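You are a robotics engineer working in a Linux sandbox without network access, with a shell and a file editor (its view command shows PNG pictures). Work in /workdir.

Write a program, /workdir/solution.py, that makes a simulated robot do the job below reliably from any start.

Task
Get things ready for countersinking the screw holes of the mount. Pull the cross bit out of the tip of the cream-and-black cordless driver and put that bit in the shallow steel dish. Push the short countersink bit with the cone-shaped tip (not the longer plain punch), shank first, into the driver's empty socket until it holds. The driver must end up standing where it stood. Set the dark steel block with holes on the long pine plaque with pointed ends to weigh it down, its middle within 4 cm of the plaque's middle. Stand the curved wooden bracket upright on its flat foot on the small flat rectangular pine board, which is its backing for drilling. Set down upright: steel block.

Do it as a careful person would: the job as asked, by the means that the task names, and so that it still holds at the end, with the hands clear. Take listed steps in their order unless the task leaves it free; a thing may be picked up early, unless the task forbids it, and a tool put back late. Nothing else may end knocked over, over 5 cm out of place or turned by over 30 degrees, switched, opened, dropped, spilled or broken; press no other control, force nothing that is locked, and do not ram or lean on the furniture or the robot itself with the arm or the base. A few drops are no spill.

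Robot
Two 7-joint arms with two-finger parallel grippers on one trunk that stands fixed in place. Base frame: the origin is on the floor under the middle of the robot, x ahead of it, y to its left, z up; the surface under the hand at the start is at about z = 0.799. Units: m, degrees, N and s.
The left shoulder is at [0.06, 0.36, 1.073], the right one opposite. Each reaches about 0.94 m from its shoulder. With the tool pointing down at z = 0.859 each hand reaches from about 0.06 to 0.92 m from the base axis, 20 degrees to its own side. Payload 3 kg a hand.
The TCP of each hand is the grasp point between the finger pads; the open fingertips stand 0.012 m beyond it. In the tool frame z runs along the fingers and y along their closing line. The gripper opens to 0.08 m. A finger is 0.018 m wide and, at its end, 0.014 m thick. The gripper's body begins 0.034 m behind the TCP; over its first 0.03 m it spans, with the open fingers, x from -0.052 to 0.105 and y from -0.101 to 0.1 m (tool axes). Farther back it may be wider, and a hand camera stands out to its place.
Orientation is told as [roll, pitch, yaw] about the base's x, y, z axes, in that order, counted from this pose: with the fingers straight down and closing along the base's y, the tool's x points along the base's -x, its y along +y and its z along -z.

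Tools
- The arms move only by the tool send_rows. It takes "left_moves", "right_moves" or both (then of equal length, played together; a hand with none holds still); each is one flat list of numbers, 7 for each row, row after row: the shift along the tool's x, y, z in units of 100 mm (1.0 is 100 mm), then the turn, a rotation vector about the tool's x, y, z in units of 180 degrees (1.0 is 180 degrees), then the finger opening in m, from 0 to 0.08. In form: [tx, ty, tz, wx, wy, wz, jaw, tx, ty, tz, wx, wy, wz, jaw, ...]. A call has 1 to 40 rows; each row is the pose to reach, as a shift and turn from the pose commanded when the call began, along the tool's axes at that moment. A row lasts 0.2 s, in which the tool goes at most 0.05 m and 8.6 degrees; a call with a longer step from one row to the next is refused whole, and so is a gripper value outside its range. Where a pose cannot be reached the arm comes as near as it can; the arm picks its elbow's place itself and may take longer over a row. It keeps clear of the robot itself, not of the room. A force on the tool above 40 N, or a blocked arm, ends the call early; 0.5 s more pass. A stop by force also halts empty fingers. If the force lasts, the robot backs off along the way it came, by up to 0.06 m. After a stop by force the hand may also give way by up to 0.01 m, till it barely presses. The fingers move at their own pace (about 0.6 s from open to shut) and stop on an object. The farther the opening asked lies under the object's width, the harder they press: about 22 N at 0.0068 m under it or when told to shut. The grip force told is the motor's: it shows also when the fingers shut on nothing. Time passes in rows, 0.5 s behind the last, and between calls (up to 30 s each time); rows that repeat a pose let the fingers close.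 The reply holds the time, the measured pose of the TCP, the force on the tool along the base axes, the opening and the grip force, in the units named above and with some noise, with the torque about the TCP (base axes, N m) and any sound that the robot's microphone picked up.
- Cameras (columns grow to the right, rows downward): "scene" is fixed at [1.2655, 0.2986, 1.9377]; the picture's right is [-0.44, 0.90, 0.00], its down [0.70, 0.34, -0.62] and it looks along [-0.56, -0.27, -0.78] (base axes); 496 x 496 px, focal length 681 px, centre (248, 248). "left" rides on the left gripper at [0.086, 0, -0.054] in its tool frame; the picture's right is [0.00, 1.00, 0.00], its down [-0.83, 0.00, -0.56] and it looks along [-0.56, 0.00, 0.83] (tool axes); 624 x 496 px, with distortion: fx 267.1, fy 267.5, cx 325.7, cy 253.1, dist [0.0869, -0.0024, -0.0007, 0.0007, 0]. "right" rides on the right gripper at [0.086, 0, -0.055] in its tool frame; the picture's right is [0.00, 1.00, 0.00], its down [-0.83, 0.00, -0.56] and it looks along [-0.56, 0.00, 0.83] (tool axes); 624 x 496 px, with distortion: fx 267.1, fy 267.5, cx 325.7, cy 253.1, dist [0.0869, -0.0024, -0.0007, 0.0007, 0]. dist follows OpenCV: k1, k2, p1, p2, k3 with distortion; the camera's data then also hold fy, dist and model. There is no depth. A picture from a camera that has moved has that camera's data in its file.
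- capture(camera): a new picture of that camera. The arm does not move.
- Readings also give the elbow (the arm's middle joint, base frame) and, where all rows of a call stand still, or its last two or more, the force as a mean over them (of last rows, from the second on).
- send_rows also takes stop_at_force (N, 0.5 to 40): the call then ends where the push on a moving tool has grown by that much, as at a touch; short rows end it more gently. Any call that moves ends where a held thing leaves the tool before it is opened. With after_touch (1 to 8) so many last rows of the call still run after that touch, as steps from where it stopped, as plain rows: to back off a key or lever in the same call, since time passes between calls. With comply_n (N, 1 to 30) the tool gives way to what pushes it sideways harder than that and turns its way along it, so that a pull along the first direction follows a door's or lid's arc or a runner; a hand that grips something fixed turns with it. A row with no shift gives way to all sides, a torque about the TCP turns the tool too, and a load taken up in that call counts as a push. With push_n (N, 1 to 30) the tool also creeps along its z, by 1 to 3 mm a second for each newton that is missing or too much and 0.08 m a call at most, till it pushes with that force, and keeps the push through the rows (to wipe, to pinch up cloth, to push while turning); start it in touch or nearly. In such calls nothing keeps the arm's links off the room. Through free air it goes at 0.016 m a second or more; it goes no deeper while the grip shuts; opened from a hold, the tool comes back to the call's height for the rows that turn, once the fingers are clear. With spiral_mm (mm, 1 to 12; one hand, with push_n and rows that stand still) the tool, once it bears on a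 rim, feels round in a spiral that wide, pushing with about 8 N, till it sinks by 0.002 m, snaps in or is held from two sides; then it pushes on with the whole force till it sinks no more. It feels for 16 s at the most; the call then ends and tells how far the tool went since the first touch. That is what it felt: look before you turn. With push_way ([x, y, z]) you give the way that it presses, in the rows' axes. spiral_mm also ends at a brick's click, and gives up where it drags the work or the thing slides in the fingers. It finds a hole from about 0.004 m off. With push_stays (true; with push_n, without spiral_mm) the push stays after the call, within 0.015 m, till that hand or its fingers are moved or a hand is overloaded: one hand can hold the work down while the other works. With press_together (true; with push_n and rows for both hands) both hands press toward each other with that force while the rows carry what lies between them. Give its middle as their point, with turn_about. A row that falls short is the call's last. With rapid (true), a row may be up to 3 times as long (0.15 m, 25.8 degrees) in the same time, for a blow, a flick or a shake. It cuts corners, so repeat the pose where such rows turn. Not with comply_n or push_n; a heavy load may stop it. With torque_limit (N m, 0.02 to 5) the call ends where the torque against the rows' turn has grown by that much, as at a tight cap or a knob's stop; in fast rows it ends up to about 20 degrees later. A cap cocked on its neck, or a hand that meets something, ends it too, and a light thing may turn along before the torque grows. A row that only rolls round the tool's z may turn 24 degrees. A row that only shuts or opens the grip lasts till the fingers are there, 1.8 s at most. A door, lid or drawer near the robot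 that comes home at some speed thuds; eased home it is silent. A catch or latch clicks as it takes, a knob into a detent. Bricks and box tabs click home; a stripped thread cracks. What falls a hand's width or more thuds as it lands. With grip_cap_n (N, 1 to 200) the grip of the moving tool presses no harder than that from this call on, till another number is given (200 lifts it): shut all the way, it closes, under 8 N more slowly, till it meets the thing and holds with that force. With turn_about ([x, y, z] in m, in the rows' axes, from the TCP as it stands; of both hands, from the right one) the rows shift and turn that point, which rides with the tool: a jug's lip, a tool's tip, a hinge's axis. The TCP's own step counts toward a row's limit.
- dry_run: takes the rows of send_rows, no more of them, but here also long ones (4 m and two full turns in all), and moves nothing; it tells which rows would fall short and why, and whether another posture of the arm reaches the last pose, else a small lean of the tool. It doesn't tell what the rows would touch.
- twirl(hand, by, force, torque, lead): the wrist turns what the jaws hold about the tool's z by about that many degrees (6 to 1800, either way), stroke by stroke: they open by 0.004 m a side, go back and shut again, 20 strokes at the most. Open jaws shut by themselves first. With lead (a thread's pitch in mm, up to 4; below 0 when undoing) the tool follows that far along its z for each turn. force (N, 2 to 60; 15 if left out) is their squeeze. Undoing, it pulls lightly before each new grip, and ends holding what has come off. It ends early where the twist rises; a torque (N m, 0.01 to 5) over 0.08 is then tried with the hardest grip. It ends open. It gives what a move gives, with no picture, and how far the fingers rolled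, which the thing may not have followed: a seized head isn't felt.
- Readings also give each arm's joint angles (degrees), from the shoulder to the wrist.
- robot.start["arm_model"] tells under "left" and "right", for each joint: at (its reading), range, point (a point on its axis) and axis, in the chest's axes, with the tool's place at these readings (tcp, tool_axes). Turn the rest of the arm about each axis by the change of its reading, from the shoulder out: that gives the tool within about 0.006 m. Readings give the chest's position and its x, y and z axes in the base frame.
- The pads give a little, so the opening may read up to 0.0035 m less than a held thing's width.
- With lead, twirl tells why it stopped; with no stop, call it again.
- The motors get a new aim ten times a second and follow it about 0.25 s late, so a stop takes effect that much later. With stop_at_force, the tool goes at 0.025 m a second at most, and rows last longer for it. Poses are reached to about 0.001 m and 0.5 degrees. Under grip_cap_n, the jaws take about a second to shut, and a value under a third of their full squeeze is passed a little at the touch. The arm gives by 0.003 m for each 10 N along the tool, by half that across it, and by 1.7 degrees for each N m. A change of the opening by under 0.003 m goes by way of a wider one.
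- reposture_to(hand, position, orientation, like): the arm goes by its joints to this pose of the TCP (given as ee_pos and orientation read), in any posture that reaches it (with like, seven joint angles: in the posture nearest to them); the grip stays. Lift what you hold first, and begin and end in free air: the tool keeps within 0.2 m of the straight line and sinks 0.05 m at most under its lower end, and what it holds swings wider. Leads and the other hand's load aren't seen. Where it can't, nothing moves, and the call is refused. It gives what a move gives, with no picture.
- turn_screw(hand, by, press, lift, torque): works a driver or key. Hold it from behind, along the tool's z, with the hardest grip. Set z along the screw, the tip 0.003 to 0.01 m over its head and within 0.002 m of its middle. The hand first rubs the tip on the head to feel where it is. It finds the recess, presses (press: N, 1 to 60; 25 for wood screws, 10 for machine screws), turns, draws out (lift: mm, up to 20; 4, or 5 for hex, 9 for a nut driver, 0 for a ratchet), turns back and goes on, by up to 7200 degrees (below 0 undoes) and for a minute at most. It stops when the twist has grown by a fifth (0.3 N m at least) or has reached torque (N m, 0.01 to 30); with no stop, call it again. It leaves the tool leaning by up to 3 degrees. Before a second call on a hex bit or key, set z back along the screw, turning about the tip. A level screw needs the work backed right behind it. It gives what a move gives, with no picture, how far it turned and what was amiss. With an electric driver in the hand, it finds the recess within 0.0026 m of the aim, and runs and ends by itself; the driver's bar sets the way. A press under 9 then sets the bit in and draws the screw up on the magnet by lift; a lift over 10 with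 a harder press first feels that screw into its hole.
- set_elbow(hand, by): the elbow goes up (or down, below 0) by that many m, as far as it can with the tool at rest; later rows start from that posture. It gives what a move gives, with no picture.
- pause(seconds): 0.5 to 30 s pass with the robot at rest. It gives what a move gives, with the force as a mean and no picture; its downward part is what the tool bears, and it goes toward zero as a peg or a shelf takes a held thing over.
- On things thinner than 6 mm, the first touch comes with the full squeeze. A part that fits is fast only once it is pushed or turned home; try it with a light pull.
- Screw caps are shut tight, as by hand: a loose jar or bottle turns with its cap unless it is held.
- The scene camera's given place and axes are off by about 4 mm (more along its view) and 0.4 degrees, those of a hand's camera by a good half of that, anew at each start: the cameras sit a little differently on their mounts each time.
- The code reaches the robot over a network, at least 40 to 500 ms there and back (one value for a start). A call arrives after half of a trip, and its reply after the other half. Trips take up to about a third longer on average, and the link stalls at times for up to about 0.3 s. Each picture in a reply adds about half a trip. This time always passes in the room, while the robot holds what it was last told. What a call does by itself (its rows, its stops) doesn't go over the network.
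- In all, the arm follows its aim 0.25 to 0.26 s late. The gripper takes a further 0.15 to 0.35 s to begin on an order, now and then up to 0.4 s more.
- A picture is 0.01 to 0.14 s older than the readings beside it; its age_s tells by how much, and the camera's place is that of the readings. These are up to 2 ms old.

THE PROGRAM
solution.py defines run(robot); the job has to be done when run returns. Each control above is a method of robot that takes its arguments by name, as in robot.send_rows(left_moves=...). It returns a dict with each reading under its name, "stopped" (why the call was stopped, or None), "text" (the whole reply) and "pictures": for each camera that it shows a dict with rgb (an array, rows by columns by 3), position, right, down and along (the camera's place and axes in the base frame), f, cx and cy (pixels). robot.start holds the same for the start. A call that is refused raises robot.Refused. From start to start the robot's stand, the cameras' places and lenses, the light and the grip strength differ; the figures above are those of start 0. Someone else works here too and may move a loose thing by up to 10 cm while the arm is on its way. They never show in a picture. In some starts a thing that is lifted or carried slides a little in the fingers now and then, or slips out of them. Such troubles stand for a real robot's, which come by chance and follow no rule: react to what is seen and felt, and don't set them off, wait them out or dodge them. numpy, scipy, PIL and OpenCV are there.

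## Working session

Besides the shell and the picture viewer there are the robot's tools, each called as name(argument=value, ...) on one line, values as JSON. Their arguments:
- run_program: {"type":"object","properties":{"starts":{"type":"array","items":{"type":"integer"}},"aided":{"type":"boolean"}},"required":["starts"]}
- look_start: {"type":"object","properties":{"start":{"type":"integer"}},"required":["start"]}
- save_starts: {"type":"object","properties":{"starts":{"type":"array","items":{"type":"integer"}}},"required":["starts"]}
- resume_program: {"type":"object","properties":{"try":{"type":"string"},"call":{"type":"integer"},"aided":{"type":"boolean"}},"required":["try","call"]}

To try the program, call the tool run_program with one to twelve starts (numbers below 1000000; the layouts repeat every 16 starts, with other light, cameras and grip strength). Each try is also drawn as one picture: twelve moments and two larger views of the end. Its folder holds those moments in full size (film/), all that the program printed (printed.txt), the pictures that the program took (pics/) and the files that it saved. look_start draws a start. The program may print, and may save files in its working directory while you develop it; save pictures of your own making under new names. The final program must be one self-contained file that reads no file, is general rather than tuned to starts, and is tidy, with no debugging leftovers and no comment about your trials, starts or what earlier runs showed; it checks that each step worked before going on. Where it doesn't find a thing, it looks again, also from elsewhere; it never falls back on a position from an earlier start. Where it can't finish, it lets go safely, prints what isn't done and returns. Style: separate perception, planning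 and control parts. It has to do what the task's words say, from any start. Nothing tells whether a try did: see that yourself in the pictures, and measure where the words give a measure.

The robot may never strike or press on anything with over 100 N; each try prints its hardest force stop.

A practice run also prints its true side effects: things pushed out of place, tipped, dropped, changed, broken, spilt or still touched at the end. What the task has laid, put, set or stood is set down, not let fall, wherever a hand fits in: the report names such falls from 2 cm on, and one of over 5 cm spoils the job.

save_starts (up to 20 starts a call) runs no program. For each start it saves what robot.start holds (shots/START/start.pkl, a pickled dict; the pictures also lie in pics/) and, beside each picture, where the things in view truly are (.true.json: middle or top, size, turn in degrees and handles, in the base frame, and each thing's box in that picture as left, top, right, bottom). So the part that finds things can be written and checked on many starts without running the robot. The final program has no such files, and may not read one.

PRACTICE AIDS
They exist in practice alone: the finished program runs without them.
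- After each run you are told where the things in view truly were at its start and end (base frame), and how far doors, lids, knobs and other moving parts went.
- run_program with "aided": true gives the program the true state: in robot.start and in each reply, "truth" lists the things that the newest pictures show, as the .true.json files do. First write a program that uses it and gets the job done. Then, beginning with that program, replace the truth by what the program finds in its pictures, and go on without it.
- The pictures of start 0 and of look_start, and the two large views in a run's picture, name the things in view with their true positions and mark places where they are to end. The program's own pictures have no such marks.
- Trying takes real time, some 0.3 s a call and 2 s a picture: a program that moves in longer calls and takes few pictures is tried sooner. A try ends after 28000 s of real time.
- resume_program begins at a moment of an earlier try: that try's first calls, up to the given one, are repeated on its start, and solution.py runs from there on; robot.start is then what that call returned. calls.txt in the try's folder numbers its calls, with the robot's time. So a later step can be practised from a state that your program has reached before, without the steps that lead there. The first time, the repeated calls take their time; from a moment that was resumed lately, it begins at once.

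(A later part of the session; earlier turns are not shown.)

```bash
cd /workdir && ls && cat aided1.py && cat devlib.py && cat devlib2.py
```

```text
__pycache__
aided1.py
devlib.py
devlib2.py
pics
runs
shots
solution.py
start0
tools
view
import sys; sys.path.insert(0,'/workdir')
from devlib2 import *
def run(robot):
    G=Rig(robot); L=A(G,'left'); Rr=A(G,'right'); known={}
    def note(r,tag):
        for t in r.get('truth',[]):
            if 'centre' in t: known[t['name']]=t
    def look(cam,name,tag=''):
        old=known.get(name); r=G.snap(cam); t=truth(r,name)
        if t is None and cam!='scene': r=G.snap('scene'); t=truth(r,name)
        note(r,tag)
        if t is None: print('NOT SEEN',name); t=old
        print(tag,G.last['time_s'],name,t['centre'],t.get('yaw'),t.get('tilt'),'MOVED' if old and tag.startswith('pre') and np.linalg.norm(np.array(old['centre'])-t['centre'])>0.004 else '')
        return np.array(t['centre']),t
    def inhand(a,name,tag):
        c,t=look(a.h,name,'  '); p,R=a.pose(); print('     HELD',tag,name,(R.T@(c-p)*1000).round(1),a.get('opening'),a.get('grasp_force'))
        return R.T@(c-p)
    note(robot.start,'')
    def hold(a,az,seed):
        D=np.array(known['cordless driver']['centre']); H=side(az)
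        D[2]=0.925
        a.repost(D-hdir(az)*0.14+UP*0.2,H,seed)
        a.go(D-hdir(az)*0.12+UP*0.06)
        D,_=look(a.h,'cordless driver','pre1'); D[2]=0.925
        a.go(D-hdir(az)*0.06)
        D,_=look(a.h,'cordless driver','pre2'); D[2]=0.925
        a.fine(D); a.grip(0); return D
    def unhold(a,az):
        a.grip(0.08); a.by(-hdir(az)*0.1); a.by(-hdir(az)*0.04+UP*0.2)
    D=np.array(known['cordless driver']['centre'])
    R=tool(30,55)
    Rr.repost([*(D-hdir(30)*0.08)[:2],1.12],R,[-39,29,59,131,2,-24,-30]); Rr.go(jaw=0.03)
    D=hold(L,-65,[-1,68,54,79,127,27,-4])
    D[2]=1.033; Rr.go(D-R[:,2]*0.04); Rr.fine(D); Rr.grip(0); Rr.by(UP*0.03,step=0.005)
    inhand(Rr,'cross bit','pulled')
    unhold(L,-65)
    P=np.array(known['steel dish']['centre'])
    Rr.go([P[0]-0.02,P[1],1.06]); inhand(Rr,'cross bit','carry')
    Rr.repost([P[0],P[1],0.93],tool(30,-25),[3,48,0,82,1,80,-28]); inhand(Rr,'cross bit','turned')
    P,_=look('right','steel dish','pre')
    Rr.go([P[0],P[1],0.825]); Rr.by(-UP*0.02,stop_at_force=3); Rr.grip(0.02); Rr.by(UP*0.1); look('right','cross bit','laid')
    Rr.go([0.55,-0.35,1.15],tool(0,0),jaw=0.08)
    B=np.array(known['countersink bit']['centre']); a=hdir(106); T=tool(-74,0)
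    L.repost(B+UP*0.32,T,[10,40,20,80,-15,62,-47])
    B,_=look('left','countersink bit','pre0')
    L.go(B+UP*0.06,jaw=0.03); B,t=look('left','countersink bit','pre1')
    a=hdir(t['yaw']+5); T=tool(t['yaw']+5-180,0)
    L.go(B+UP*0.06,T); L.fine(B+a*0.005+UP*0.016); look('left','countersink bit','pre2')
    L.by(-UP*0.012,stop_at_force=2,step=0.002); L.grip(0); inhand(L,'countersink bit','grip')
    L.by(UP*0.03,step=0.01); inhand(L,'countersink bit','lift1')
    L.by(UP*0.29); inhand(L,'countersink bit','lift2')
    D=np.array(known['cordless driver']['centre']); I=side(-90)
    L.repost(np.array([D[0],D[1]+0.12,1.13]),I,[11,64,30,70,87,54,44]); inhand(L,'countersink bit','turned')
    D=hold(Rr,60,[-43,50,53,115,100,46,16])
    S,_=look('right','driver socket','sock'); o=inhand(L,'countersink bit','before')
    if np.linalg.norm(o)<0.03:
        L.go(S+UP*0.06-I@o); L.fine(S+UP*0.041-I@o); G.snap('right'); G.snap('left')
        r=L.go(hold=2,push_n=12,spiral_mm=3,push_way=[-1,0,0]); inhand(L,'countersink bit','in')
        L.grip(0.03)
    L.by(hdir(90)*0.1,jaw=0.08); unhold(Rr,60)
    Rr.repost(np.array([0.5,-0.35,1.2]),tool(0,0),Rr.kin.at)
    L.by(UP*0.13)
    for name,goal,gz in(('steel setup block','pine plaque',0.835),('wooden bracket','pine blank',0.856)):
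        B=np.array(known[name]['centre']); yaw=known[name]['yaw']
        if name[0]=='s': L.repost(np.array([B[0]-0.05,B[1],1.15]),tool(yaw,0),[10,40,20,80,-15,62,-47])
        L.go([B[0],B[1],1.0],tool(yaw,0),jaw=0.05); B,t=look('left',name,'pre0')
        L.go([B[0],B[1],0.91],tool(t['yaw'],0)); B,t=look('left',name,'pre1')
        L.go([B[0],B[1],0.91],tool(t['yaw'],0)); L.go([B[0],B[1],gz]); look('left',name,'pre2')
        L.grip(0); inhand(L,name,'grip'); L.by(UP*0.04,step=0.015); inhand(L,name,'lift'); print('     F',L.get('force'),L.get('moment'))
        P=np.array(known[goal]['centre']); L.go([P[0],P[1],gz+0.04],tool(0,0),step=0.025); o=inhand(L,name,'carry')
        P,_=look('left',goal,'pre'); L.go([P[0],P[1],gz+0.04]); L.by(-UP*0.03,stop_at_force=4); L.grip(0.05); L.by(UP*0.12); look('left',name,'set')
    G.snap('scene')
_run=run
def run(robot):
    import contextlib,traceback
    with open('log.txt','w') as f, contextlib.redirect_stdout(f):
        try: _run(robot)
        except Exception: traceback.print_exc(file=f)
import numpy as np, cv2, pickle
from scipy.spatial.transform import Rotation as Rot
R0=np.diag([-1.,1,-1])
UP=np.array([0,0,1.])
def unit(v): v=np.asarray(v,float); return v/np.linalg.norm(v)
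def rot(axis,deg): return Rot.from_rotvec(unit(axis)*np.radians(deg)).as_matrix()
def from_rpy(o): return Rot.from_euler('xyz',o,degrees=True).as_matrix()@R0
def to_rpy(R): return Rot.from_matrix(R@R0.T).as_euler('xyz',degrees=True)
def tool(yaw,tilt=0):
    """tilt>0: fingers point away from the camera side (camera low); <0 camera on top"""
    return rot(UP,yaw)@rot([0,1,0],-tilt)@R0
class Rig:
    def __init__(s,robot):
        s.robot=robot; s.last=robot.start; s.jaw={h:min(0.08,robot.start[h+'_opening']) for h in('left','right')}
        s.shots=[]
    def pose(s,h): return np.array(s.last[h+'_ee_pos']),from_rpy(s.last[h+'_orientation'])
    def call(s,name,**k):
        r=getattr(s.robot,name)(**k)
        if 'left_ee_pos' in r: s.last=r
        return r
    def rows(s,h,p,R,jaw,step=0.04,turn=8):
        p0,Ra=s.pose(h)
        d=Ra.T@(np.asarray(p)-p0); w=Rot.from_matrix(Ra.T@R).as_rotvec()
        n=int(max(1,np.ceil(np.linalg.norm(d)/step),np.ceil(np.degrees(np.linalg.norm(w))/turn)))
        return [[*(d*10*i/n),*(w/np.pi*i/n),jaw] for i in range(1,n+1)]
    def move(s,h,p=None,R=None,jaw=None,step=0.04,turn=8,hold=0,**k):
        p0,Ra=s.pose(h)
        p=p0 if p is None else p; R=Ra if R is None else R
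        if jaw is not None: s.jaw[h]=jaw
        rows=s.rows(h,p,R,s.jaw[h],step,turn); rows+= [rows[-1]]*hold
        r=s.call('send_rows',**{h+'_moves':[float(x) for row in rows for x in row]},**k)
        p1,R1=s.pose(h)
        print(h,'t',r['time_s'],'at',p1,'err',np.round((p1-p)*1000,1),round(np.degrees(Rot.from_matrix(R1.T@R).magnitude()),2),'F',r[h+'_force'],'open',r[h+'_opening'],r[h+'_grasp_force'],'q',r[h+'_joint angles'],'stop',r['stopped'],list(r.get('pictures',{})))
        return r
    def shift(s,h,d,jaw=None,step=0.04,hold=0,**k):
        if jaw is not None: s.jaw[h]=jaw
        _,Ra=s.pose(h); d=Ra.T@np.asarray(d,float)
        n=int(max(1,np.ceil(np.linalg.norm(d)/step)))
        rows=[[*(d*10*i/n),0,0,0,s.jaw[h]] for i in range(1,n+1)]; rows+=[rows[-1]]*hold
        r=s.call('send_rows',**{h+'_moves':[float(x) for row in rows for x in row]},**k)
        o='left' if h=='right' else 'right'
        print(h,'t',r['time_s'],'at',r[h+'_ee_pos'],r[h+'_orientation'],'F',r[h+'_force'],'M',r[h+'_moment'],'open',r[h+'_opening'],r[h+'_grasp_force'],'otherF',r[o+'_force'],'stop',(r['stopped'] or '')[:30],extra(r))
        return r
    def snap(s,cam):
        r=s.call('capture',camera=cam)
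        s.shots.append(r)
        return r
def extra(r):
    return [l for l in r['text'].split('\n') if not l.startswith(('left_','right_','time_s','chest','left joints','right joints','stopped'))]
def truth(r,name):
    for t in r['truth']:
        if t['name']==name and 'centre' in t: return t

class Kin:
    def __init__(s,start,h):
        m=start['arm_model'][h]
        s.at=np.array(m['at']); s.rng=np.array(m['range']); s.pt=np.array(m['point']); s.ax=np.array([unit(a) for a in m['axis']])
        s.tcp=np.array(m['tcp']); s.R=np.array(m['tool_axes']).T
        s.org=np.array(start['chest position'])
    def fk(s,q):
        R=np.eye(3); t=np.zeros(3); P=[];A=[]
        for i in range(7):
            P.append(R@s.pt[i]+t+s.org); A.append(R@s.ax[i])
            Ri=cv2.Rodrigues(s.ax[i]*np.radians(q[i]-s.at[i]))[0]
            t=t+R@(s.pt[i]-Ri@s.pt[i]); R=R@Ri
        return R@s.tcp+t+s.org,R@s.R,np.array(P),np.array(A)
    def ik(s,p,R,q0,it=150):
        q=np.array(q0,float); mid=s.rng.mean(1); half=np.ptp(s.rng,axis=1)/2
        for k in range(it):
            p1,R1,P,A=s.fk(q)
            e=np.r_[p-p1,0.3*cv2.Rodrigues(R@R1.T)[0].ravel()]
            J=np.vstack([np.cross(A,p1-P).T,0.3*A.T])
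            Ji=J.T@np.linalg.inv(J@J.T+1e-3*np.eye(6))
            u=(q-mid)/half
            dq=Ji@e+(np.eye(7)-np.linalg.pinv(J)@J)@(-0.3*u**5)
            dq=np.degrees(dq); dq*=min(1,12/np.abs(dq).max())
            q=np.clip(q+dq,s.rng[:,0]+1,s.rng[:,1]-1)
        return q,np.linalg.norm(e)
def side(az,down=0): return tool(az+180,-(90-down))
def hdir(az): return np.array([np.cos(np.radians(az)),np.sin(np.radians(az)),0])
def repost(g,h,p,R,like=None):
    k=dict(hand=h,position=[float(x) for x in p],orientation=[float(x) for x in to_rpy(R)])
    if like is not None: k['like']=[float(x) for x in like]
    r=g.call('reposture_to',**k)
    print('repost',h,r['time_s'],r[h+'_ee_pos'],r[h+'_joint angles'],r['stopped'],extra(r))
def tr(g,names,cam='scene'):
    r=g.snap(cam)
    for n in names: print('   ',truth(r,n))
from devlib import *
import warnings; warnings.simplefilter('ignore')
np.set_printoptions(precision=4,suppress=True,linewidth=200)
class A:
    def __init__(s,G,h):
        s.G=G; s.h=h; s.kin=Kin(G.robot.start,h); s.aim=s.pose(); s.jaw=0.08 if s.get('opening')>0.075 else (0 if s.get('grasp_force')>5 else s.get('opening'))
    def get(s,k): return s.G.last[s.h+'_'+k]
    def pose(s): return np.array(s.get('ee_pos')),from_rpy(s.get('orientation'))
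    def send(s,poses,**k):
        p0,R0_=s.aim; rows=[]
        for p,R in poses: rows+=[*(R0_.T@(p-p0)*10),*(Rot.from_matrix(R0_.T@R).as_rotvec()/np.pi),s.jaw]
        r=s.G.call('send_rows',**{s.h+'_moves':[float(x) for x in rows]},**k)
        p,R=s.pose()
        ok=np.linalg.norm(p-poses[-1][0])<0.004 and Rot.from_matrix(R.T@poses[-1][1]).magnitude()<0.03 and not r['stopped']
        s.aim=poses[-1] if ok else (p,R)
        if not ok or extra(r): print('   !',s.h,r['time_s'],p,(p-poses[-1][0]),(r['stopped'] or '')[:110],extra(r),s.get('joint angles'))
        return r
    def go(s,p=None,R=None,jaw=None,step=0.035,turn=7,hold=0,**k):
        p0,Ra=s.aim; p=p0 if p is None else np.array(p,float); R=Ra if R is None else R
        if jaw is not None: s.jaw=jaw
        w=Rot.from_matrix(Ra.T@R).as_rotvec()
        n=int(max(1,np.ceil(np.linalg.norm(p-p0)/step),np.ceil(np.degrees(np.linalg.norm(w))/turn)))
        poses=[(p0+(p-p0)*i/n,Ra@Rot.from_rotvec(w*i/n).as_matrix()) for i in range(1,n+1)]
        return s.send(poses+[poses[-1]]*hold,**k)
    def by(s,d,**k): return s.go(s.aim[0]+d,**k)
    def fine(s,p,R=None,**k):
        s.go(p,R,**k); es=[]
        for i in range(4):
            e=p-s.pose()[0]; es.append(float(round(np.linalg.norm(e)*1000,1)))
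            if np.linalg.norm(e)<0.0004: break
            s.by(0.7*e)
        print('   fine',es)
    def grip(s,jaw,**k): return s.go(jaw=jaw,hold=1,**k)
    def repost(s,p,R,seed):
        q,e=s.kin.ik(p,R,seed)
        r=s.G.call('reposture_to',hand=s.h,position=[float(x) for x in p],orientation=[float(x) for x in to_rpy(R)],like=[float(x) for x in q])
        s.aim=(np.array(p),R)
        print('   repost',s.h,q.round(0),s.get('joint angles'),r['stopped'],extra(r))
def _repost(s,p,R,seed):
    p=np.array(p,float)
    q1,e=s.kin.ik(p,R,seed); q0=np.array(s.get('joint angles')); p0=s.pose()[0]
    n=int(max(1,np.ceil(np.abs(q1-q0).max()/55)))
    for i in range(1,n+1):
        q=q0+(q1-q0)*i/n; pi=p0+(p-p0)*i/n; Ri=R
        if i<n:
            for k in range(20):
                pk,Ri,P,Ax=s.kin.fk(q); J=np.cross(Ax,pk-P).T
                q=np.clip(q+np.degrees(J.T@np.linalg.solve(J@J.T+1e-3*np.eye(3),pi-pk))*0.5,s.kin.rng[:,0]+5,s.kin.rng[:,1]-5)
            pi,Ri,_,_=s.kin.fk(q)
        r=s.G.call('reposture_to',hand=s.h,position=[float(x) for x in pi],orientation=[float(x) for x in to_rpy(Ri)],like=[float(x) for x in q])
    s.aim=(p,R)
    print('   repost',n,s.h,q.round(0),s.get('joint angles'),r['stopped'],extra(r))
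A.repost=_repost
```

```bash
cd /workdir && cat runs/012_start12/log.txt | tail -50; ls runs; ls runs/012_start12 runs/012_start12/pics; cat tools/mont.py
```

```text
   69.8 countersink bit [0.672, 0.108, 0.806] 44.0 90 
     HELD grip countersink bit [-3.7  0.4  8.4] 0.0064 29.5
   71.4 countersink bit [0.671, 0.108, 0.836] 45.0 90 
     HELD lift1 countersink bit [-3.9 -0.2  8.6] 0.0064 28.4
   74.0 countersink bit [0.671, 0.109, 1.126] 40.0 90 
     HELD lift2 countersink bit [-2.9 -0.7  8.4] 0.0063 29.1
   repost 2 left [-27.  29.  52. 106.  85.  60.  52.] [-26.6, 28.5, 51.3, 106.4, 84.9, 60.7, 52.1] None []
   79.0 countersink bit [0.65, -0.009, 1.128] 117.0 0 
     HELD turned countersink bit [-2.2  0.1  9. ] 0.0059 29.4
   repost 3 right [-34. -10.  28. 143. 110.  76.  44.] [-32.2, -10.1, 26.5, 143.3, 110.1, 76.1, 44.3] None []
pre1 85.9 cordless driver [0.65, -0.12, 0.894] -90.0 0 
   ! right 87.3 [ 0.6242 -0.1707  0.9254] [0.0042 0.0013 0.0004]  [] [-23.6, 27.6, 27.3, 130.8, 115.1, 67.9, 15.7]
pre2 87.3 cordless driver [0.65, -0.12, 0.894] -90.0 0 
   fine [2.5, 1.5, 1.3, 0.2]
sock 92.6 driver socket [0.65, -0.12, 1.0] None None 
   92.6 countersink bit [0.65, -0.009, 1.128] 118.0 0 
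     HELD before countersink bit [-2.2 -0.1  9. ] 0.0059 28.9
   fine [0.5, 0.8, 0.8, 0.7]
   ! left 116.7 [ 0.6487 -0.11    1.0228] [-0.0007  0.001  -0.0213] stopped in row 3 (left hand): it sank and bears again, or is held from two sides; the commanded pose is now th ['the left tool went since the first touch: [-0.0008, 0.0011, 0.0001]'] [-10.0, 47.0, 47.7, 95.8, 85.2, 50.2, 42.1]
   116.7 countersink bit [0.649, -0.119, 1.02] 120.0 0 
     HELD in countersink bit [-2.9 -0.4  8.9] 0.0059 28.9
   ! right 121.6 [ 0.6492 -0.1203  0.9253] [-0.0038 -0.0015 -0.0008]  [] [-18.6, 31.6, 29.2, 124.4, 119.3, 62.6, 15.0]
   repost 3 right [  8. -22.  -5. 122.  -2.  79.   3.] [7.1, -22.0, -4.9, 122.6, -1.9, 79.1, 2.8] None []
   repost 2 left [ -8. -11.  17. 119.   3.  72. -47.] [-10.1, -11.6, 19.1, 119.1, 3.9, 71.8, -47.6] None []
pre0 136.9 steel setup block [0.602, 0.268, 0.827] -55.0 0 
pre1 138.4 steel setup block [0.602, 0.268, 0.827] -55.0 0 
pre2 140.8 steel setup block [0.602, 0.268, 0.827] -55.0 0 
   142.9 steel setup block [0.601, 0.267, 0.827] -55.0 0 
     HELD grip steel setup block [-0.7 -0.6  9.1] 0.0252 29.0
   144.3 steel setup block [0.601, 0.268, 0.867] -55.0 0 
     HELD lift steel setup block [-0.5  0.   8.8] 0.0252 29.0
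     F [0.4, 1.1, -4.7] [0.0, 0.01, 0.03]
   146.7 steel setup block [0.539, 0.099, 0.866] -1.0 0 
     HELD carry steel setup block [-0.3  0.   8.2] 0.0252 28.6
pre 146.7 pine plaque [0.538, 0.099, 0.811] -90.0 0 
   ! left 149.7 [0.5394 0.0992 0.855 ] [0.0014 0.0002 0.01  ] stopped in row 1 (left hand): the force on the tool changed by as much as was asked; the commanded pose now li [] [17.1, 19.9, 11.1, 128.2, -7.0, 32.4, 33.3]
set 152.9 steel setup block [0.539, 0.099, 0.846] 0.0 0 
pre0 155.2 wooden bracket [0.683, 0.267, 0.838] 11.0 0 
pre1 156.6 wooden bracket [0.683, 0.267, 0.838] 11.0 0 
pre2 158.6 wooden bracket [0.683, 0.267, 0.838] 11.0 0 
   160.2 wooden bracket [0.682, 0.268, 0.838] 11.0 1 
     HELD grip wooden bracket [ 0.2 -0.6 18.8] 0.0186 28.8
   161.7 wooden bracket [0.682, 0.267, 0.878] 11.0 1 
     HELD lift wooden bracket [-0.8 -0.2 18.5] 0.0186 29.4
     F [-0.1, 0.5, -0.1] [-0.01, 0.02, -0.02]
   164.9 wooden bracket [0.399, 0.202, 0.878] 0.0 0 
     HELD carry wooden bracket [-0.4 -0.1 18.7] 0.0186 29.1
pre 164.9 pine blank [0.4, 0.2, 0.812] -90.0 1 
   ! left 167.9 [0.398  0.2014 0.8757] [-0.002   0.0014  0.0097] stopped in row 1 (left hand): the force on the tool changed by as much as was asked; the commanded pose now li [] [13.7, -6.3, 12.1, 161.2, 3.1, 24.9, 23.0]
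set 171.0 wooden bracket [0.398, 0.201, 0.857] 0.0 1 
002_start0
003_start0
004_start0
005_start0
006_start0
007_start0
008_start0
009_start0
010_start0
010_start1
011_start0
012_start1
012_start10
012_start11
012_start12
012_start2
012_start3
012_start4
012_start5
012_start6
012_start7
012_start8
012_start9
runs/012_start12:
calls.txt
film
film.png
log.txt
pics
printed.txt
solution.py

runs/012_start12/pics:
000_left.json
000_left.png
000_right.json
000_right.png
000_scene.json
000_scene.png
012_left.json
012_left.png
014_left.json
014_left.png
032_right.json
032_right.png
038_right.json
038_right.png
042_right.json
042_right.png
043_right.json
043_right.png
049_right.json
049_right.png
055_left.json
055_left.png
057_left.json
057_left.png
065_left.json
065_left.png
069_left.json
069_left.png
071_left.json
071_left.png
074_left.json
074_left.png
077_left.json
077_left.png
084_right.json
084_right.png
086_right.json
086_right.png
093_right.json
093_right.png
094_left.json
094_left.png
102_right.json
102_right.png
103_left.json
103_left.png
106_left.json
106_left.png
121_left.json
121_left.png
123_left.json
123_left.png
127_left.json
127_left.png
129_left.json
129_left.png
131_left.json
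131_left.png
133_left.json
133_left.png
134_left.json
134_left.png
140_left.json
140_left.png
142_left.json
142_left.png
144_left.json
144_left.png
148_left.json
148_left.png
150_left.json
150_left.png
152_left.json
152_left.png
154_left.json
154_left.png
155_left.json
155_left.png
161_left.json
161_left.png
162_scene.json
162_scene.png
import sys
from PIL import Image
out=sys.argv[1]; cols=int(sys.argv[2]); files=sys.argv[3:]
ims=[]
for f in files:
    if ':' in f:
        f,c=f.split(':'); c=[float(x) for x in c.split(',')]
        im=Image.open(f).convert('RGB').crop([int(x) for x in c[:4]]); z=c[4] if len(c)>4 else 1
        im=im.resize((int(im.width*z),int(im.height*z)),Image.LANCZOS)
    else: im=Image.open(f).convert('RGB')
    ims.append(im)
w=max(i.width for i in ims);h=max(i.height for i in ims)
M=Image.new('RGB',(w*cols,h*((len(ims)+cols-1)//cols)))
for k,i in enumerate(ims): M.paste(i,((k%cols)*w,(k//cols)*h))
M.save(out)
```

View /workdir/start0/pics/000_scene.png

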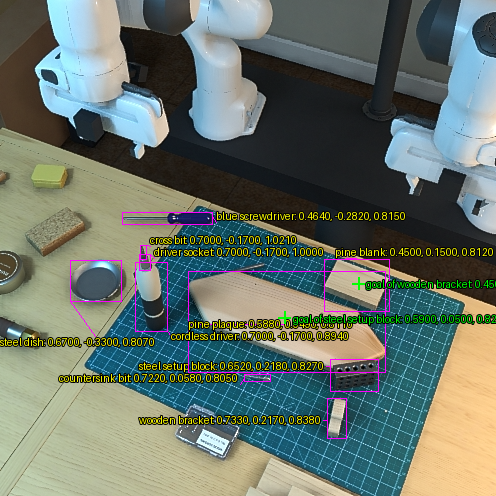

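View /workdir/start0/pics/000_left.png

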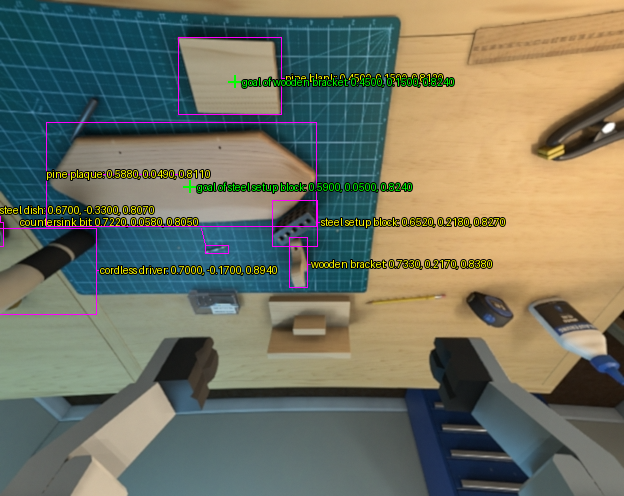

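```bash
cd /workdir && python tools/mont.py view/a.png 3 runs/012_start12/pics/{000_left,000_right,055_left,057_left,065_left,129_left}.png; cat runs/012_start12/pics/057_left.json; python - <<'E'
import pickle
for s in range(16):
    d=pickle.load(open(f'shots/{s}/start.pkl','rb'))
    print(s,d['left_ee_pos'],d['right_ee_pos'],d['left_orientation'],d['chest position'],[ (k,v['rgb'].shape, round(v['f'],1), round(v['cx'],1)) for k,v in d['pictures'].items()])
E
```

```text
{"position": [0.6507, 0.1911, 0.9187], "right": [0.9614, 0.275, 0.0028], "down": [0.2255, -0.7943, 0.5642], "along": [0.1574, -0.5418, -0.8256], "f": 267.1, "cx": 325.7, "cy": 253.1, "fy": 267.5, "dist": [0.0869, -0.0024, -0.0007, 0.0007, 0], "model": "radial", "age_s": 0.035}0 [0.5166, 0.2689, 1.1931] [0.6428, -0.2366, 1.2091] [0.0, 0.0, 0.0] [-0.0001, -0.0001, 1.073] [('scene', (496, 496, 3), 681.4, 248.0), ('right', (496, 624, 3), 267.1, 325.7), ('left', (496, 624, 3), 267.1, 325.7)]
1 [0.5692, 0.2896, 1.1631] [0.5216, -0.1375, 1.2474] [0.0, 0.0, 0.0] [0.0001, 0.0, 1.073] [('scene', (496, 496, 3), 532.5, 248.0), ('right', (496, 624, 3), 267.1, 325.7), ('left', (496, 624, 3), 267.1, 325.7)]
2 [0.6472, 0.2632, 1.1988] [0.5206, -0.2355, 1.1554] [0.0, 0.0, 0.0] [0.0001, 0.0, 1.0729] [('scene', (496, 496, 3), 487.5, 248.0), ('right', (496, 624, 3), 267.1, 325.7), ('left', (496, 624, 3), 267.1, 325.7)]
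3 [0.5867, 0.2739, 1.1945] [0.6377, -0.2878, 1.1536] [-0.1, 0.0, -0.1] [-0.0001, -0.0, 1.0731] [('scene', (496, 496, 3), 570.1, 248.0), ('right', (496, 624, 3), 267.1, 325.7), ('left', (496, 624, 3), 267.1, 325.7)]
4 [0.6223, 0.3192, 1.2279] [0.6155, -0.1449, 1.2255] [0.0, 0.0, 0.0] [-0.0, 0.0003, 1.073] [('scene', (496, 496, 3), 681.4, 248.0), ('right', (496, 624, 3), 267.1, 325.7), ('left', (496, 624, 3), 267.1, 325.7)]
5 [0.5663, 0.2854, 1.2478] [0.4897, -0.2541, 1.2239] [0.0, 0.0, 0.0] [-0.0001, 0.0, 1.073] [('scene', (496, 496, 3), 583.7, 248.0), ('right', (496, 624, 3), 267.1, 325.7), ('left', (496, 624, 3), 267.1, 325.7)]
6 [0.5975, 0.2153, 1.2254] [0.6322, -0.1998, 1.2307] [0.0, 0.0, 0.0] [0.0001, 0.0001, 1.0729] [('scene', (496, 496, 3), 571.6, 248.0), ('right', (496, 624, 3), 267.1, 325.7), ('left', (496, 624, 3), 267.1, 325.7)]
7 [0.6301, 0.2872, 1.1554] [0.6157, -0.1888, 1.1889] [0.0, 0.0, 0.0] [0.0001, 0.0001, 1.0731] [('scene', (496, 496, 3), 681.4, 248.0), ('right', (496, 624, 3), 267.1, 325.7), ('left', (496, 624, 3), 267.1, 325.7)]
8 [0.5805, 0.1837, 1.2439] [0.6043, -0.2083, 1.1809] [0.0, 0.0, 0.0] [0.0, 0.0001, 1.0729] [('scene', (496, 496, 3), 524.8, 248.0), ('right', (496, 624, 3), 267.1, 325.7), ('left', (496, 624, 3), 267.1, 325.7)]
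9 [0.5684, 0.2194, 1.2544] [0.6436, -0.2265, 1.2188] [0.0, 0.0, 0.0] [-0.0001, -0.0, 1.0732] [('scene', (496, 496, 3), 540.4, 248.0), ('right', (496, 624, 3), 267.1, 325.7), ('left', (496, 624, 3), 267.1, 325.7)]
10 [0.4408, 0.2822, 1.2136] [0.5189, -0.1752, 1.1869] [0.0, 0.0, 0.0] [0.0, 0.0001, 1.0729] [('scene', (496, 496, 3), 530.8, 248.0), ('right', (496, 624, 3), 267.1, 325.7), ('left', (496, 624, 3), 267.1, 325.7)]
11 [0.5328, 0.2601, 1.1623] [0.4817, -0.2529, 1.1722] [0.0, 0.0, 0.0] [-0.0, -0.0001, 1.0731] [('scene', (496, 496, 3), 536.9, 248.0), ('right', (496, 624, 3), 267.1, 325.7), ('left', (496, 624, 3), 267.1, 325.7)]
12 [0.5283, 0.2632, 1.2545] [0.4959, -0.1446, 1.2075] [0.0, 0.0, 0.0] [-0.0001, -0.0001, 1.0729] [('scene', (496, 496, 3), 573.5, 248.0), ('right', (496, 624, 3), 267.1, 325.7), ('left', (496, 624, 3), 267.1, 325.7)]
13 [0.5208, 0.1905, 1.1722] [0.4865, -0.1697, 1.1699] [0.0, 0.0, 0.0] [-0.0, 0.0001, 1.073] [('scene', (496, 496, 3), 522.4, 248.0), ('right', (496, 624, 3), 267.1, 325.7), ('left', (496, 624, 3), 267.1, 325.7)]
14 [0.5367, 0.2911, 1.16] [0.5102, -0.1652, 1.2337] [0.0, 0.0, 0.0] [-0.0001, 0.0001, 1.0728] [('scene', (496, 496, 3), 507.9, 248.0), ('right', (496, 624, 3), 267.1, 325.7), ('left', (496, 624, 3), 267.1, 325.7)]
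15 [0.5644, 0.224, 1.1669] [0.5618, -0.2848, 1.2134] [0.0, 0.0, 0.0] [-0.0, -0.0001, 1.0732] [('scene', (496, 496, 3), 527.5, 248.0), ('right', (496, 624, 3), 267.1, 325.7), ('left', (496, 624, 3), 267.1, 325.7)]
```

View /workdir/view/a.png

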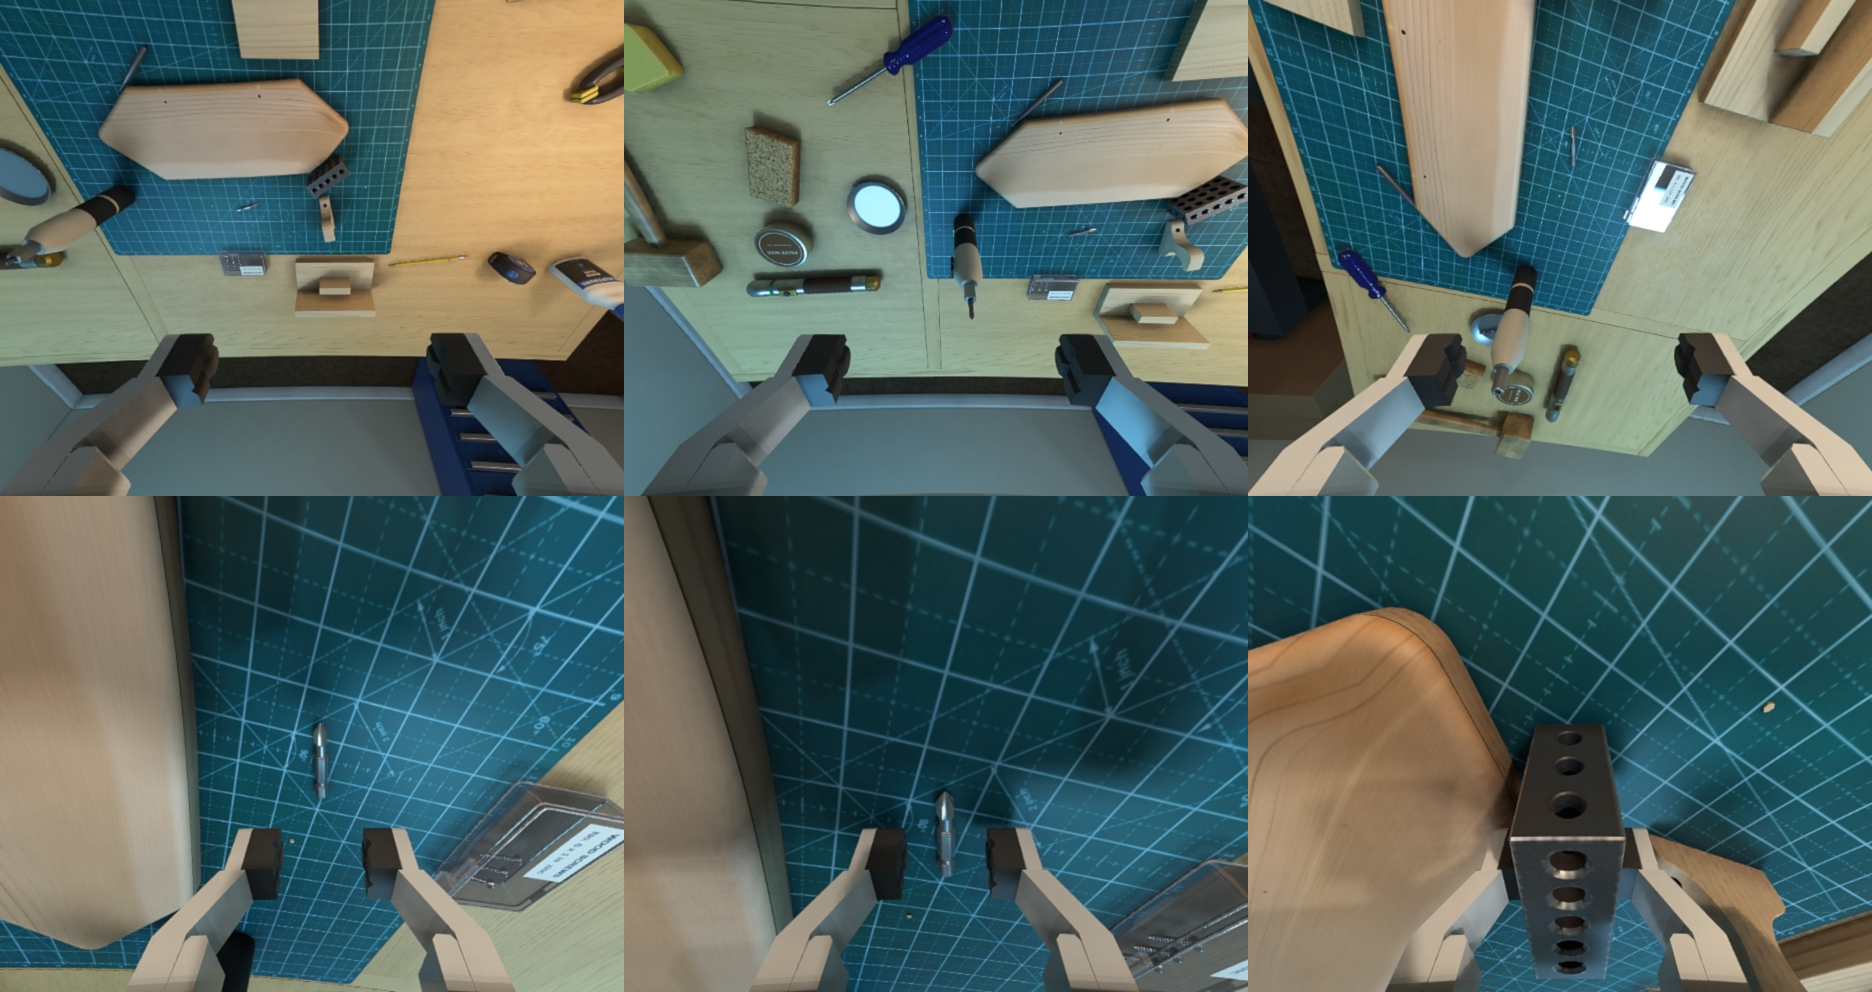

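```bash
cd /workdir && python - <<'E'
import pickle,json,glob
for s in range(16):
    t=json.load(open(sorted(glob.glob(f'shots/{s}/pics/*scene.true.json')+glob.glob(f'shots/{s}/*scene.true.json'))[0]))
    if s==0: print(json.dumps(t)[:5000])
    break
E
ls shots/0 shots/0/pics
```

```text
{"time_s": 0.0, "things": [{"name": "driver socket", "centre": [0.7, -0.17, 1.0], "moves": "turns", "axis": [0.0, 0.0, 1.0], "pivot": [0.7, -0.17, 0.988], "now": 0.0, "shut_open": [0.0, 360.0], "box": [139, 254, 150, 270]}, {"name": "steel dish", "top": [0.67, -0.33, 0.801], "size": [0.056, 0.056], "yaw": -90.0}, {"name": "countersink bit", "centre": [0.722, 0.058, 0.805], "size": [0.006, 0.007, 0.048], "yaw": 101.0, "tilt": 90, "foot_top_z": [0.802, 0.808], "box": [244, 374, 270, 381]}, {"name": "steel setup block", "centre": [0.652, 0.218, 0.827], "size": [0.076, 0.025, 0.051], "yaw": -55.0, "tilt": 0, "foot_top_z": [0.802, 0.853], "box": [330, 359, 378, 391]}, {"name": "pine plaque", "centre": [0.588, 0.049, 0.811], "size": [0.422, 0.155, 0.019], "yaw": -90.0, "tilt": 0, "foot_top_z": [0.802, 0.821], "box": [188, 271, 385, 372]}, {"name": "wooden bracket", "centre": [0.733, 0.217, 0.838], "size": [0.07, 0.019, 0.072], "yaw": 11.0, "tilt": 0, "foot_top_z": [0.802, 0.874], "box": [327, 398, 346, 438]}, {"name": "pine blank", "centre": [0.45, 0.15, 0.812], "size": [0.11, 0.075, 0.019], "yaw": -90.0, "tilt": 1, "foot_top_z": [0.802, 0.822], "box": [324, 259, 389, 311]}, {"name": "cross bit", "centre": [0.7, -0.17, 1.021], "size": [0.006, 0.007, 0.05], "yaw": -90.0, "tilt": 0, "foot_top_z": [0.996, 1.046], "box": [140, 245, 146, 259]}, {"name": "driver forward button", "centre": [0.7, -0.193, 0.954], "handles": [[0.7, -0.195, 0.954]], "moves": "slides", "axis": [0.0, 1.0, 0.0], "now":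 -0.0, "shut_open": [0.0, 0.003]}, {"name": "driver reverse button", "centre": [0.7, -0.193, 0.934], "handles": [[0.7, -0.195, 0.934]], "moves": "slides", "axis": [0.0, 1.0, 0.0], "now": -0.0, "shut_open": [0.0, 0.003]}, {"name": "cordless driver", "centre": [0.7, -0.17, 0.894], "size": [0.041, 0.041, 0.185], "yaw": -90.0, "tilt": 0, "foot_top_z": [0.802, 0.987], "box": [135, 262, 167, 331]}, {"name": "steel dish", "centre": [0.67, -0.33, 0.807], "size": [0.104, 0.101, 0.016], "yaw": -90.0, "tilt": 0, "foot_top_z": [0.799, 0.815], "box": [70, 260, 121, 301]}, {"name": "blue screwdriver", "centre": [0.464, -0.282, 0.815], "size": [0.026, 0.026, 0.197], "yaw": 26.0, "tilt": 90, "foot_top_z": [0.799, 0.83], "box": [122, 212, 212, 224]}]}
shots/0:
pics
start.pkl

shots/0/pics:
000_left.json
000_left.png
000_left.true.json
000_right.json
000_right.png
000_right.true.json
000_scene.json
000_scene.png
000_scene.true.json
```

```bash
cd /workdir && sed -n '92,110p' runs/012_start12/calls.txt | cut -c1-260; python - <<'E'
import json,glob
for s in range(16):
    t=json.load(open(f'/workdir/shots/{s}/pics/000_scene.true.json'))['things']
    print(s,[(x['name'][:8],x['centre'],x.get('yaw')) for x in t if x['name'] in('cordless driver','countersink bit','pine plaque')])
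E
python tools/mont.py view/a.png 3 runs/012_start12/pics/102_right.png:200,0,450,200,2.5 runs/012_start12/pics/103_left.png:200,220,450,420,2.5 runs/012_start12/pics/106_left.png:200,220,450,420,2.5 runs/012_start12/pics/000_left.png:100,300,350,496,2.5 runs/012_start12/pics/055_left.png:100,300,350,496,2.5 runs/012_start12/pics/000_right.png:380,300,624,496,2.5
```

```text
92 122.9 s send_rows
93 124.7 s send_rows
94 126.4 s reposture_to
95 128.1 s reposture_to
96 129.8 s reposture_to
97 131.2 s send_rows
98 133.3 s reposture_to
99 135.3 s reposture_to
100 136.9 s send_rows
101 137.0 s capture
102 138.4 s send_rows
103 138.6 s capture
104 139.4 s send_rows
105 140.8 s send_rows
106 140.9 s capture
107 142.9 s send_rows
108 143.0 s capture
109 144.3 s send_rows
110 144.4 s capture
0 [('counters', [0.722, 0.058, 0.805], 101.0), ('pine pla', [0.588, 0.049, 0.811], -90.0), ('cordless', [0.7, -0.17, 0.894], -90.0)]
1 [('counters', [0.672, 0.108, 0.805], 101.0), ('pine pla', [0.538, 0.099, 0.811], -90.0), ('cordless', [0.65, -0.12, 0.894], -90.0)]
2 [('counters', [0.672, 0.058, 0.805], 101.0), ('pine pla', [0.538, 0.049, 0.811], -90.0), ('cordless', [0.65, -0.17, 0.894], -90.0)]
3 [('counters', [0.722, 0.058, 0.805], 101.0), ('pine pla', [0.588, 0.049, 0.811], -90.0), ('cordless', [0.7, -0.17, 0.894], -90.0)]
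4 [('counters', [0.672, 0.108, 0.805], 101.0), ('pine pla', [0.538, 0.099, 0.811], -90.0), ('cordless', [0.65, -0.12, 0.894], -90.0)]
5 [('counters', [0.672, 0.058, 0.805], 101.0), ('pine pla', [0.538, 0.049, 0.811], -90.0), ('cordless', [0.65, -0.17, 0.894], -90.0)]
6 [('counters', [0.722, 0.058, 0.805], 101.0), ('pine pla', [0.588, 0.049, 0.811], -90.0), ('cordless', [0.7, -0.17, 0.894], -90.0)]
7 [('counters', [0.672, 0.108, 0.805], 101.0), ('pine pla', [0.538, 0.099, 0.811], -90.0), ('cordless', [0.65, -0.12, 0.894], -90.0)]
8 [('counters', [0.672, 0.058, 0.805], 101.0), ('pine pla', [0.538, 0.049, 0.811], -90.0), ('cordless', [0.65, -0.17, 0.894], -90.0)]
9 [('counters', [0.722, 0.058, 0.805], 101.0), ('pine pla', [0.588, 0.049, 0.811], -90.0), ('cordless', [0.7, -0.17, 0.894], -90.0)]
10 [('counters', [0.672, 0.108, 0.805], 101.0), ('pine pla', [0.538, 0.099, 0.811], -90.0), ('cordless', [0.65, -0.12, 0.894], -90.0)]
11 [('counters', [0.672, 0.058, 0.805], 101.0), ('pine pla', [0.538, 0.049, 0.811], -90.0), ('cordless', [0.65, -0.17, 0.894], -90.0)]
12 [('counters', [0.672, 0.108, 0.805], 101.0), ('pine pla', [0.538, 0.099, 0.811], -90.0), ('cordless', [0.65, -0.12, 0.894], -90.0)]
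13 [('counters', [0.672, 0.058, 0.805], 101.0), ('pine pla', [0.538, 0.049, 0.811], -90.0), ('cordless', [0.65, -0.17, 0.894], -90.0)]
14 [('counters', [0.672, 0.058, 0.805], 101.0), ('pine pla', [0.538, 0.049, 0.811], -90.0), ('cordless', [0.65, -0.17, 0.894], -90.0)]
15 [('counters', [0.672, 0.058, 0.805], 101.0), ('pine pla', [0.538, 0.049, 0.811], -90.0), ('cordless', [0.65, -0.17, 0.894], -90.0)]
```

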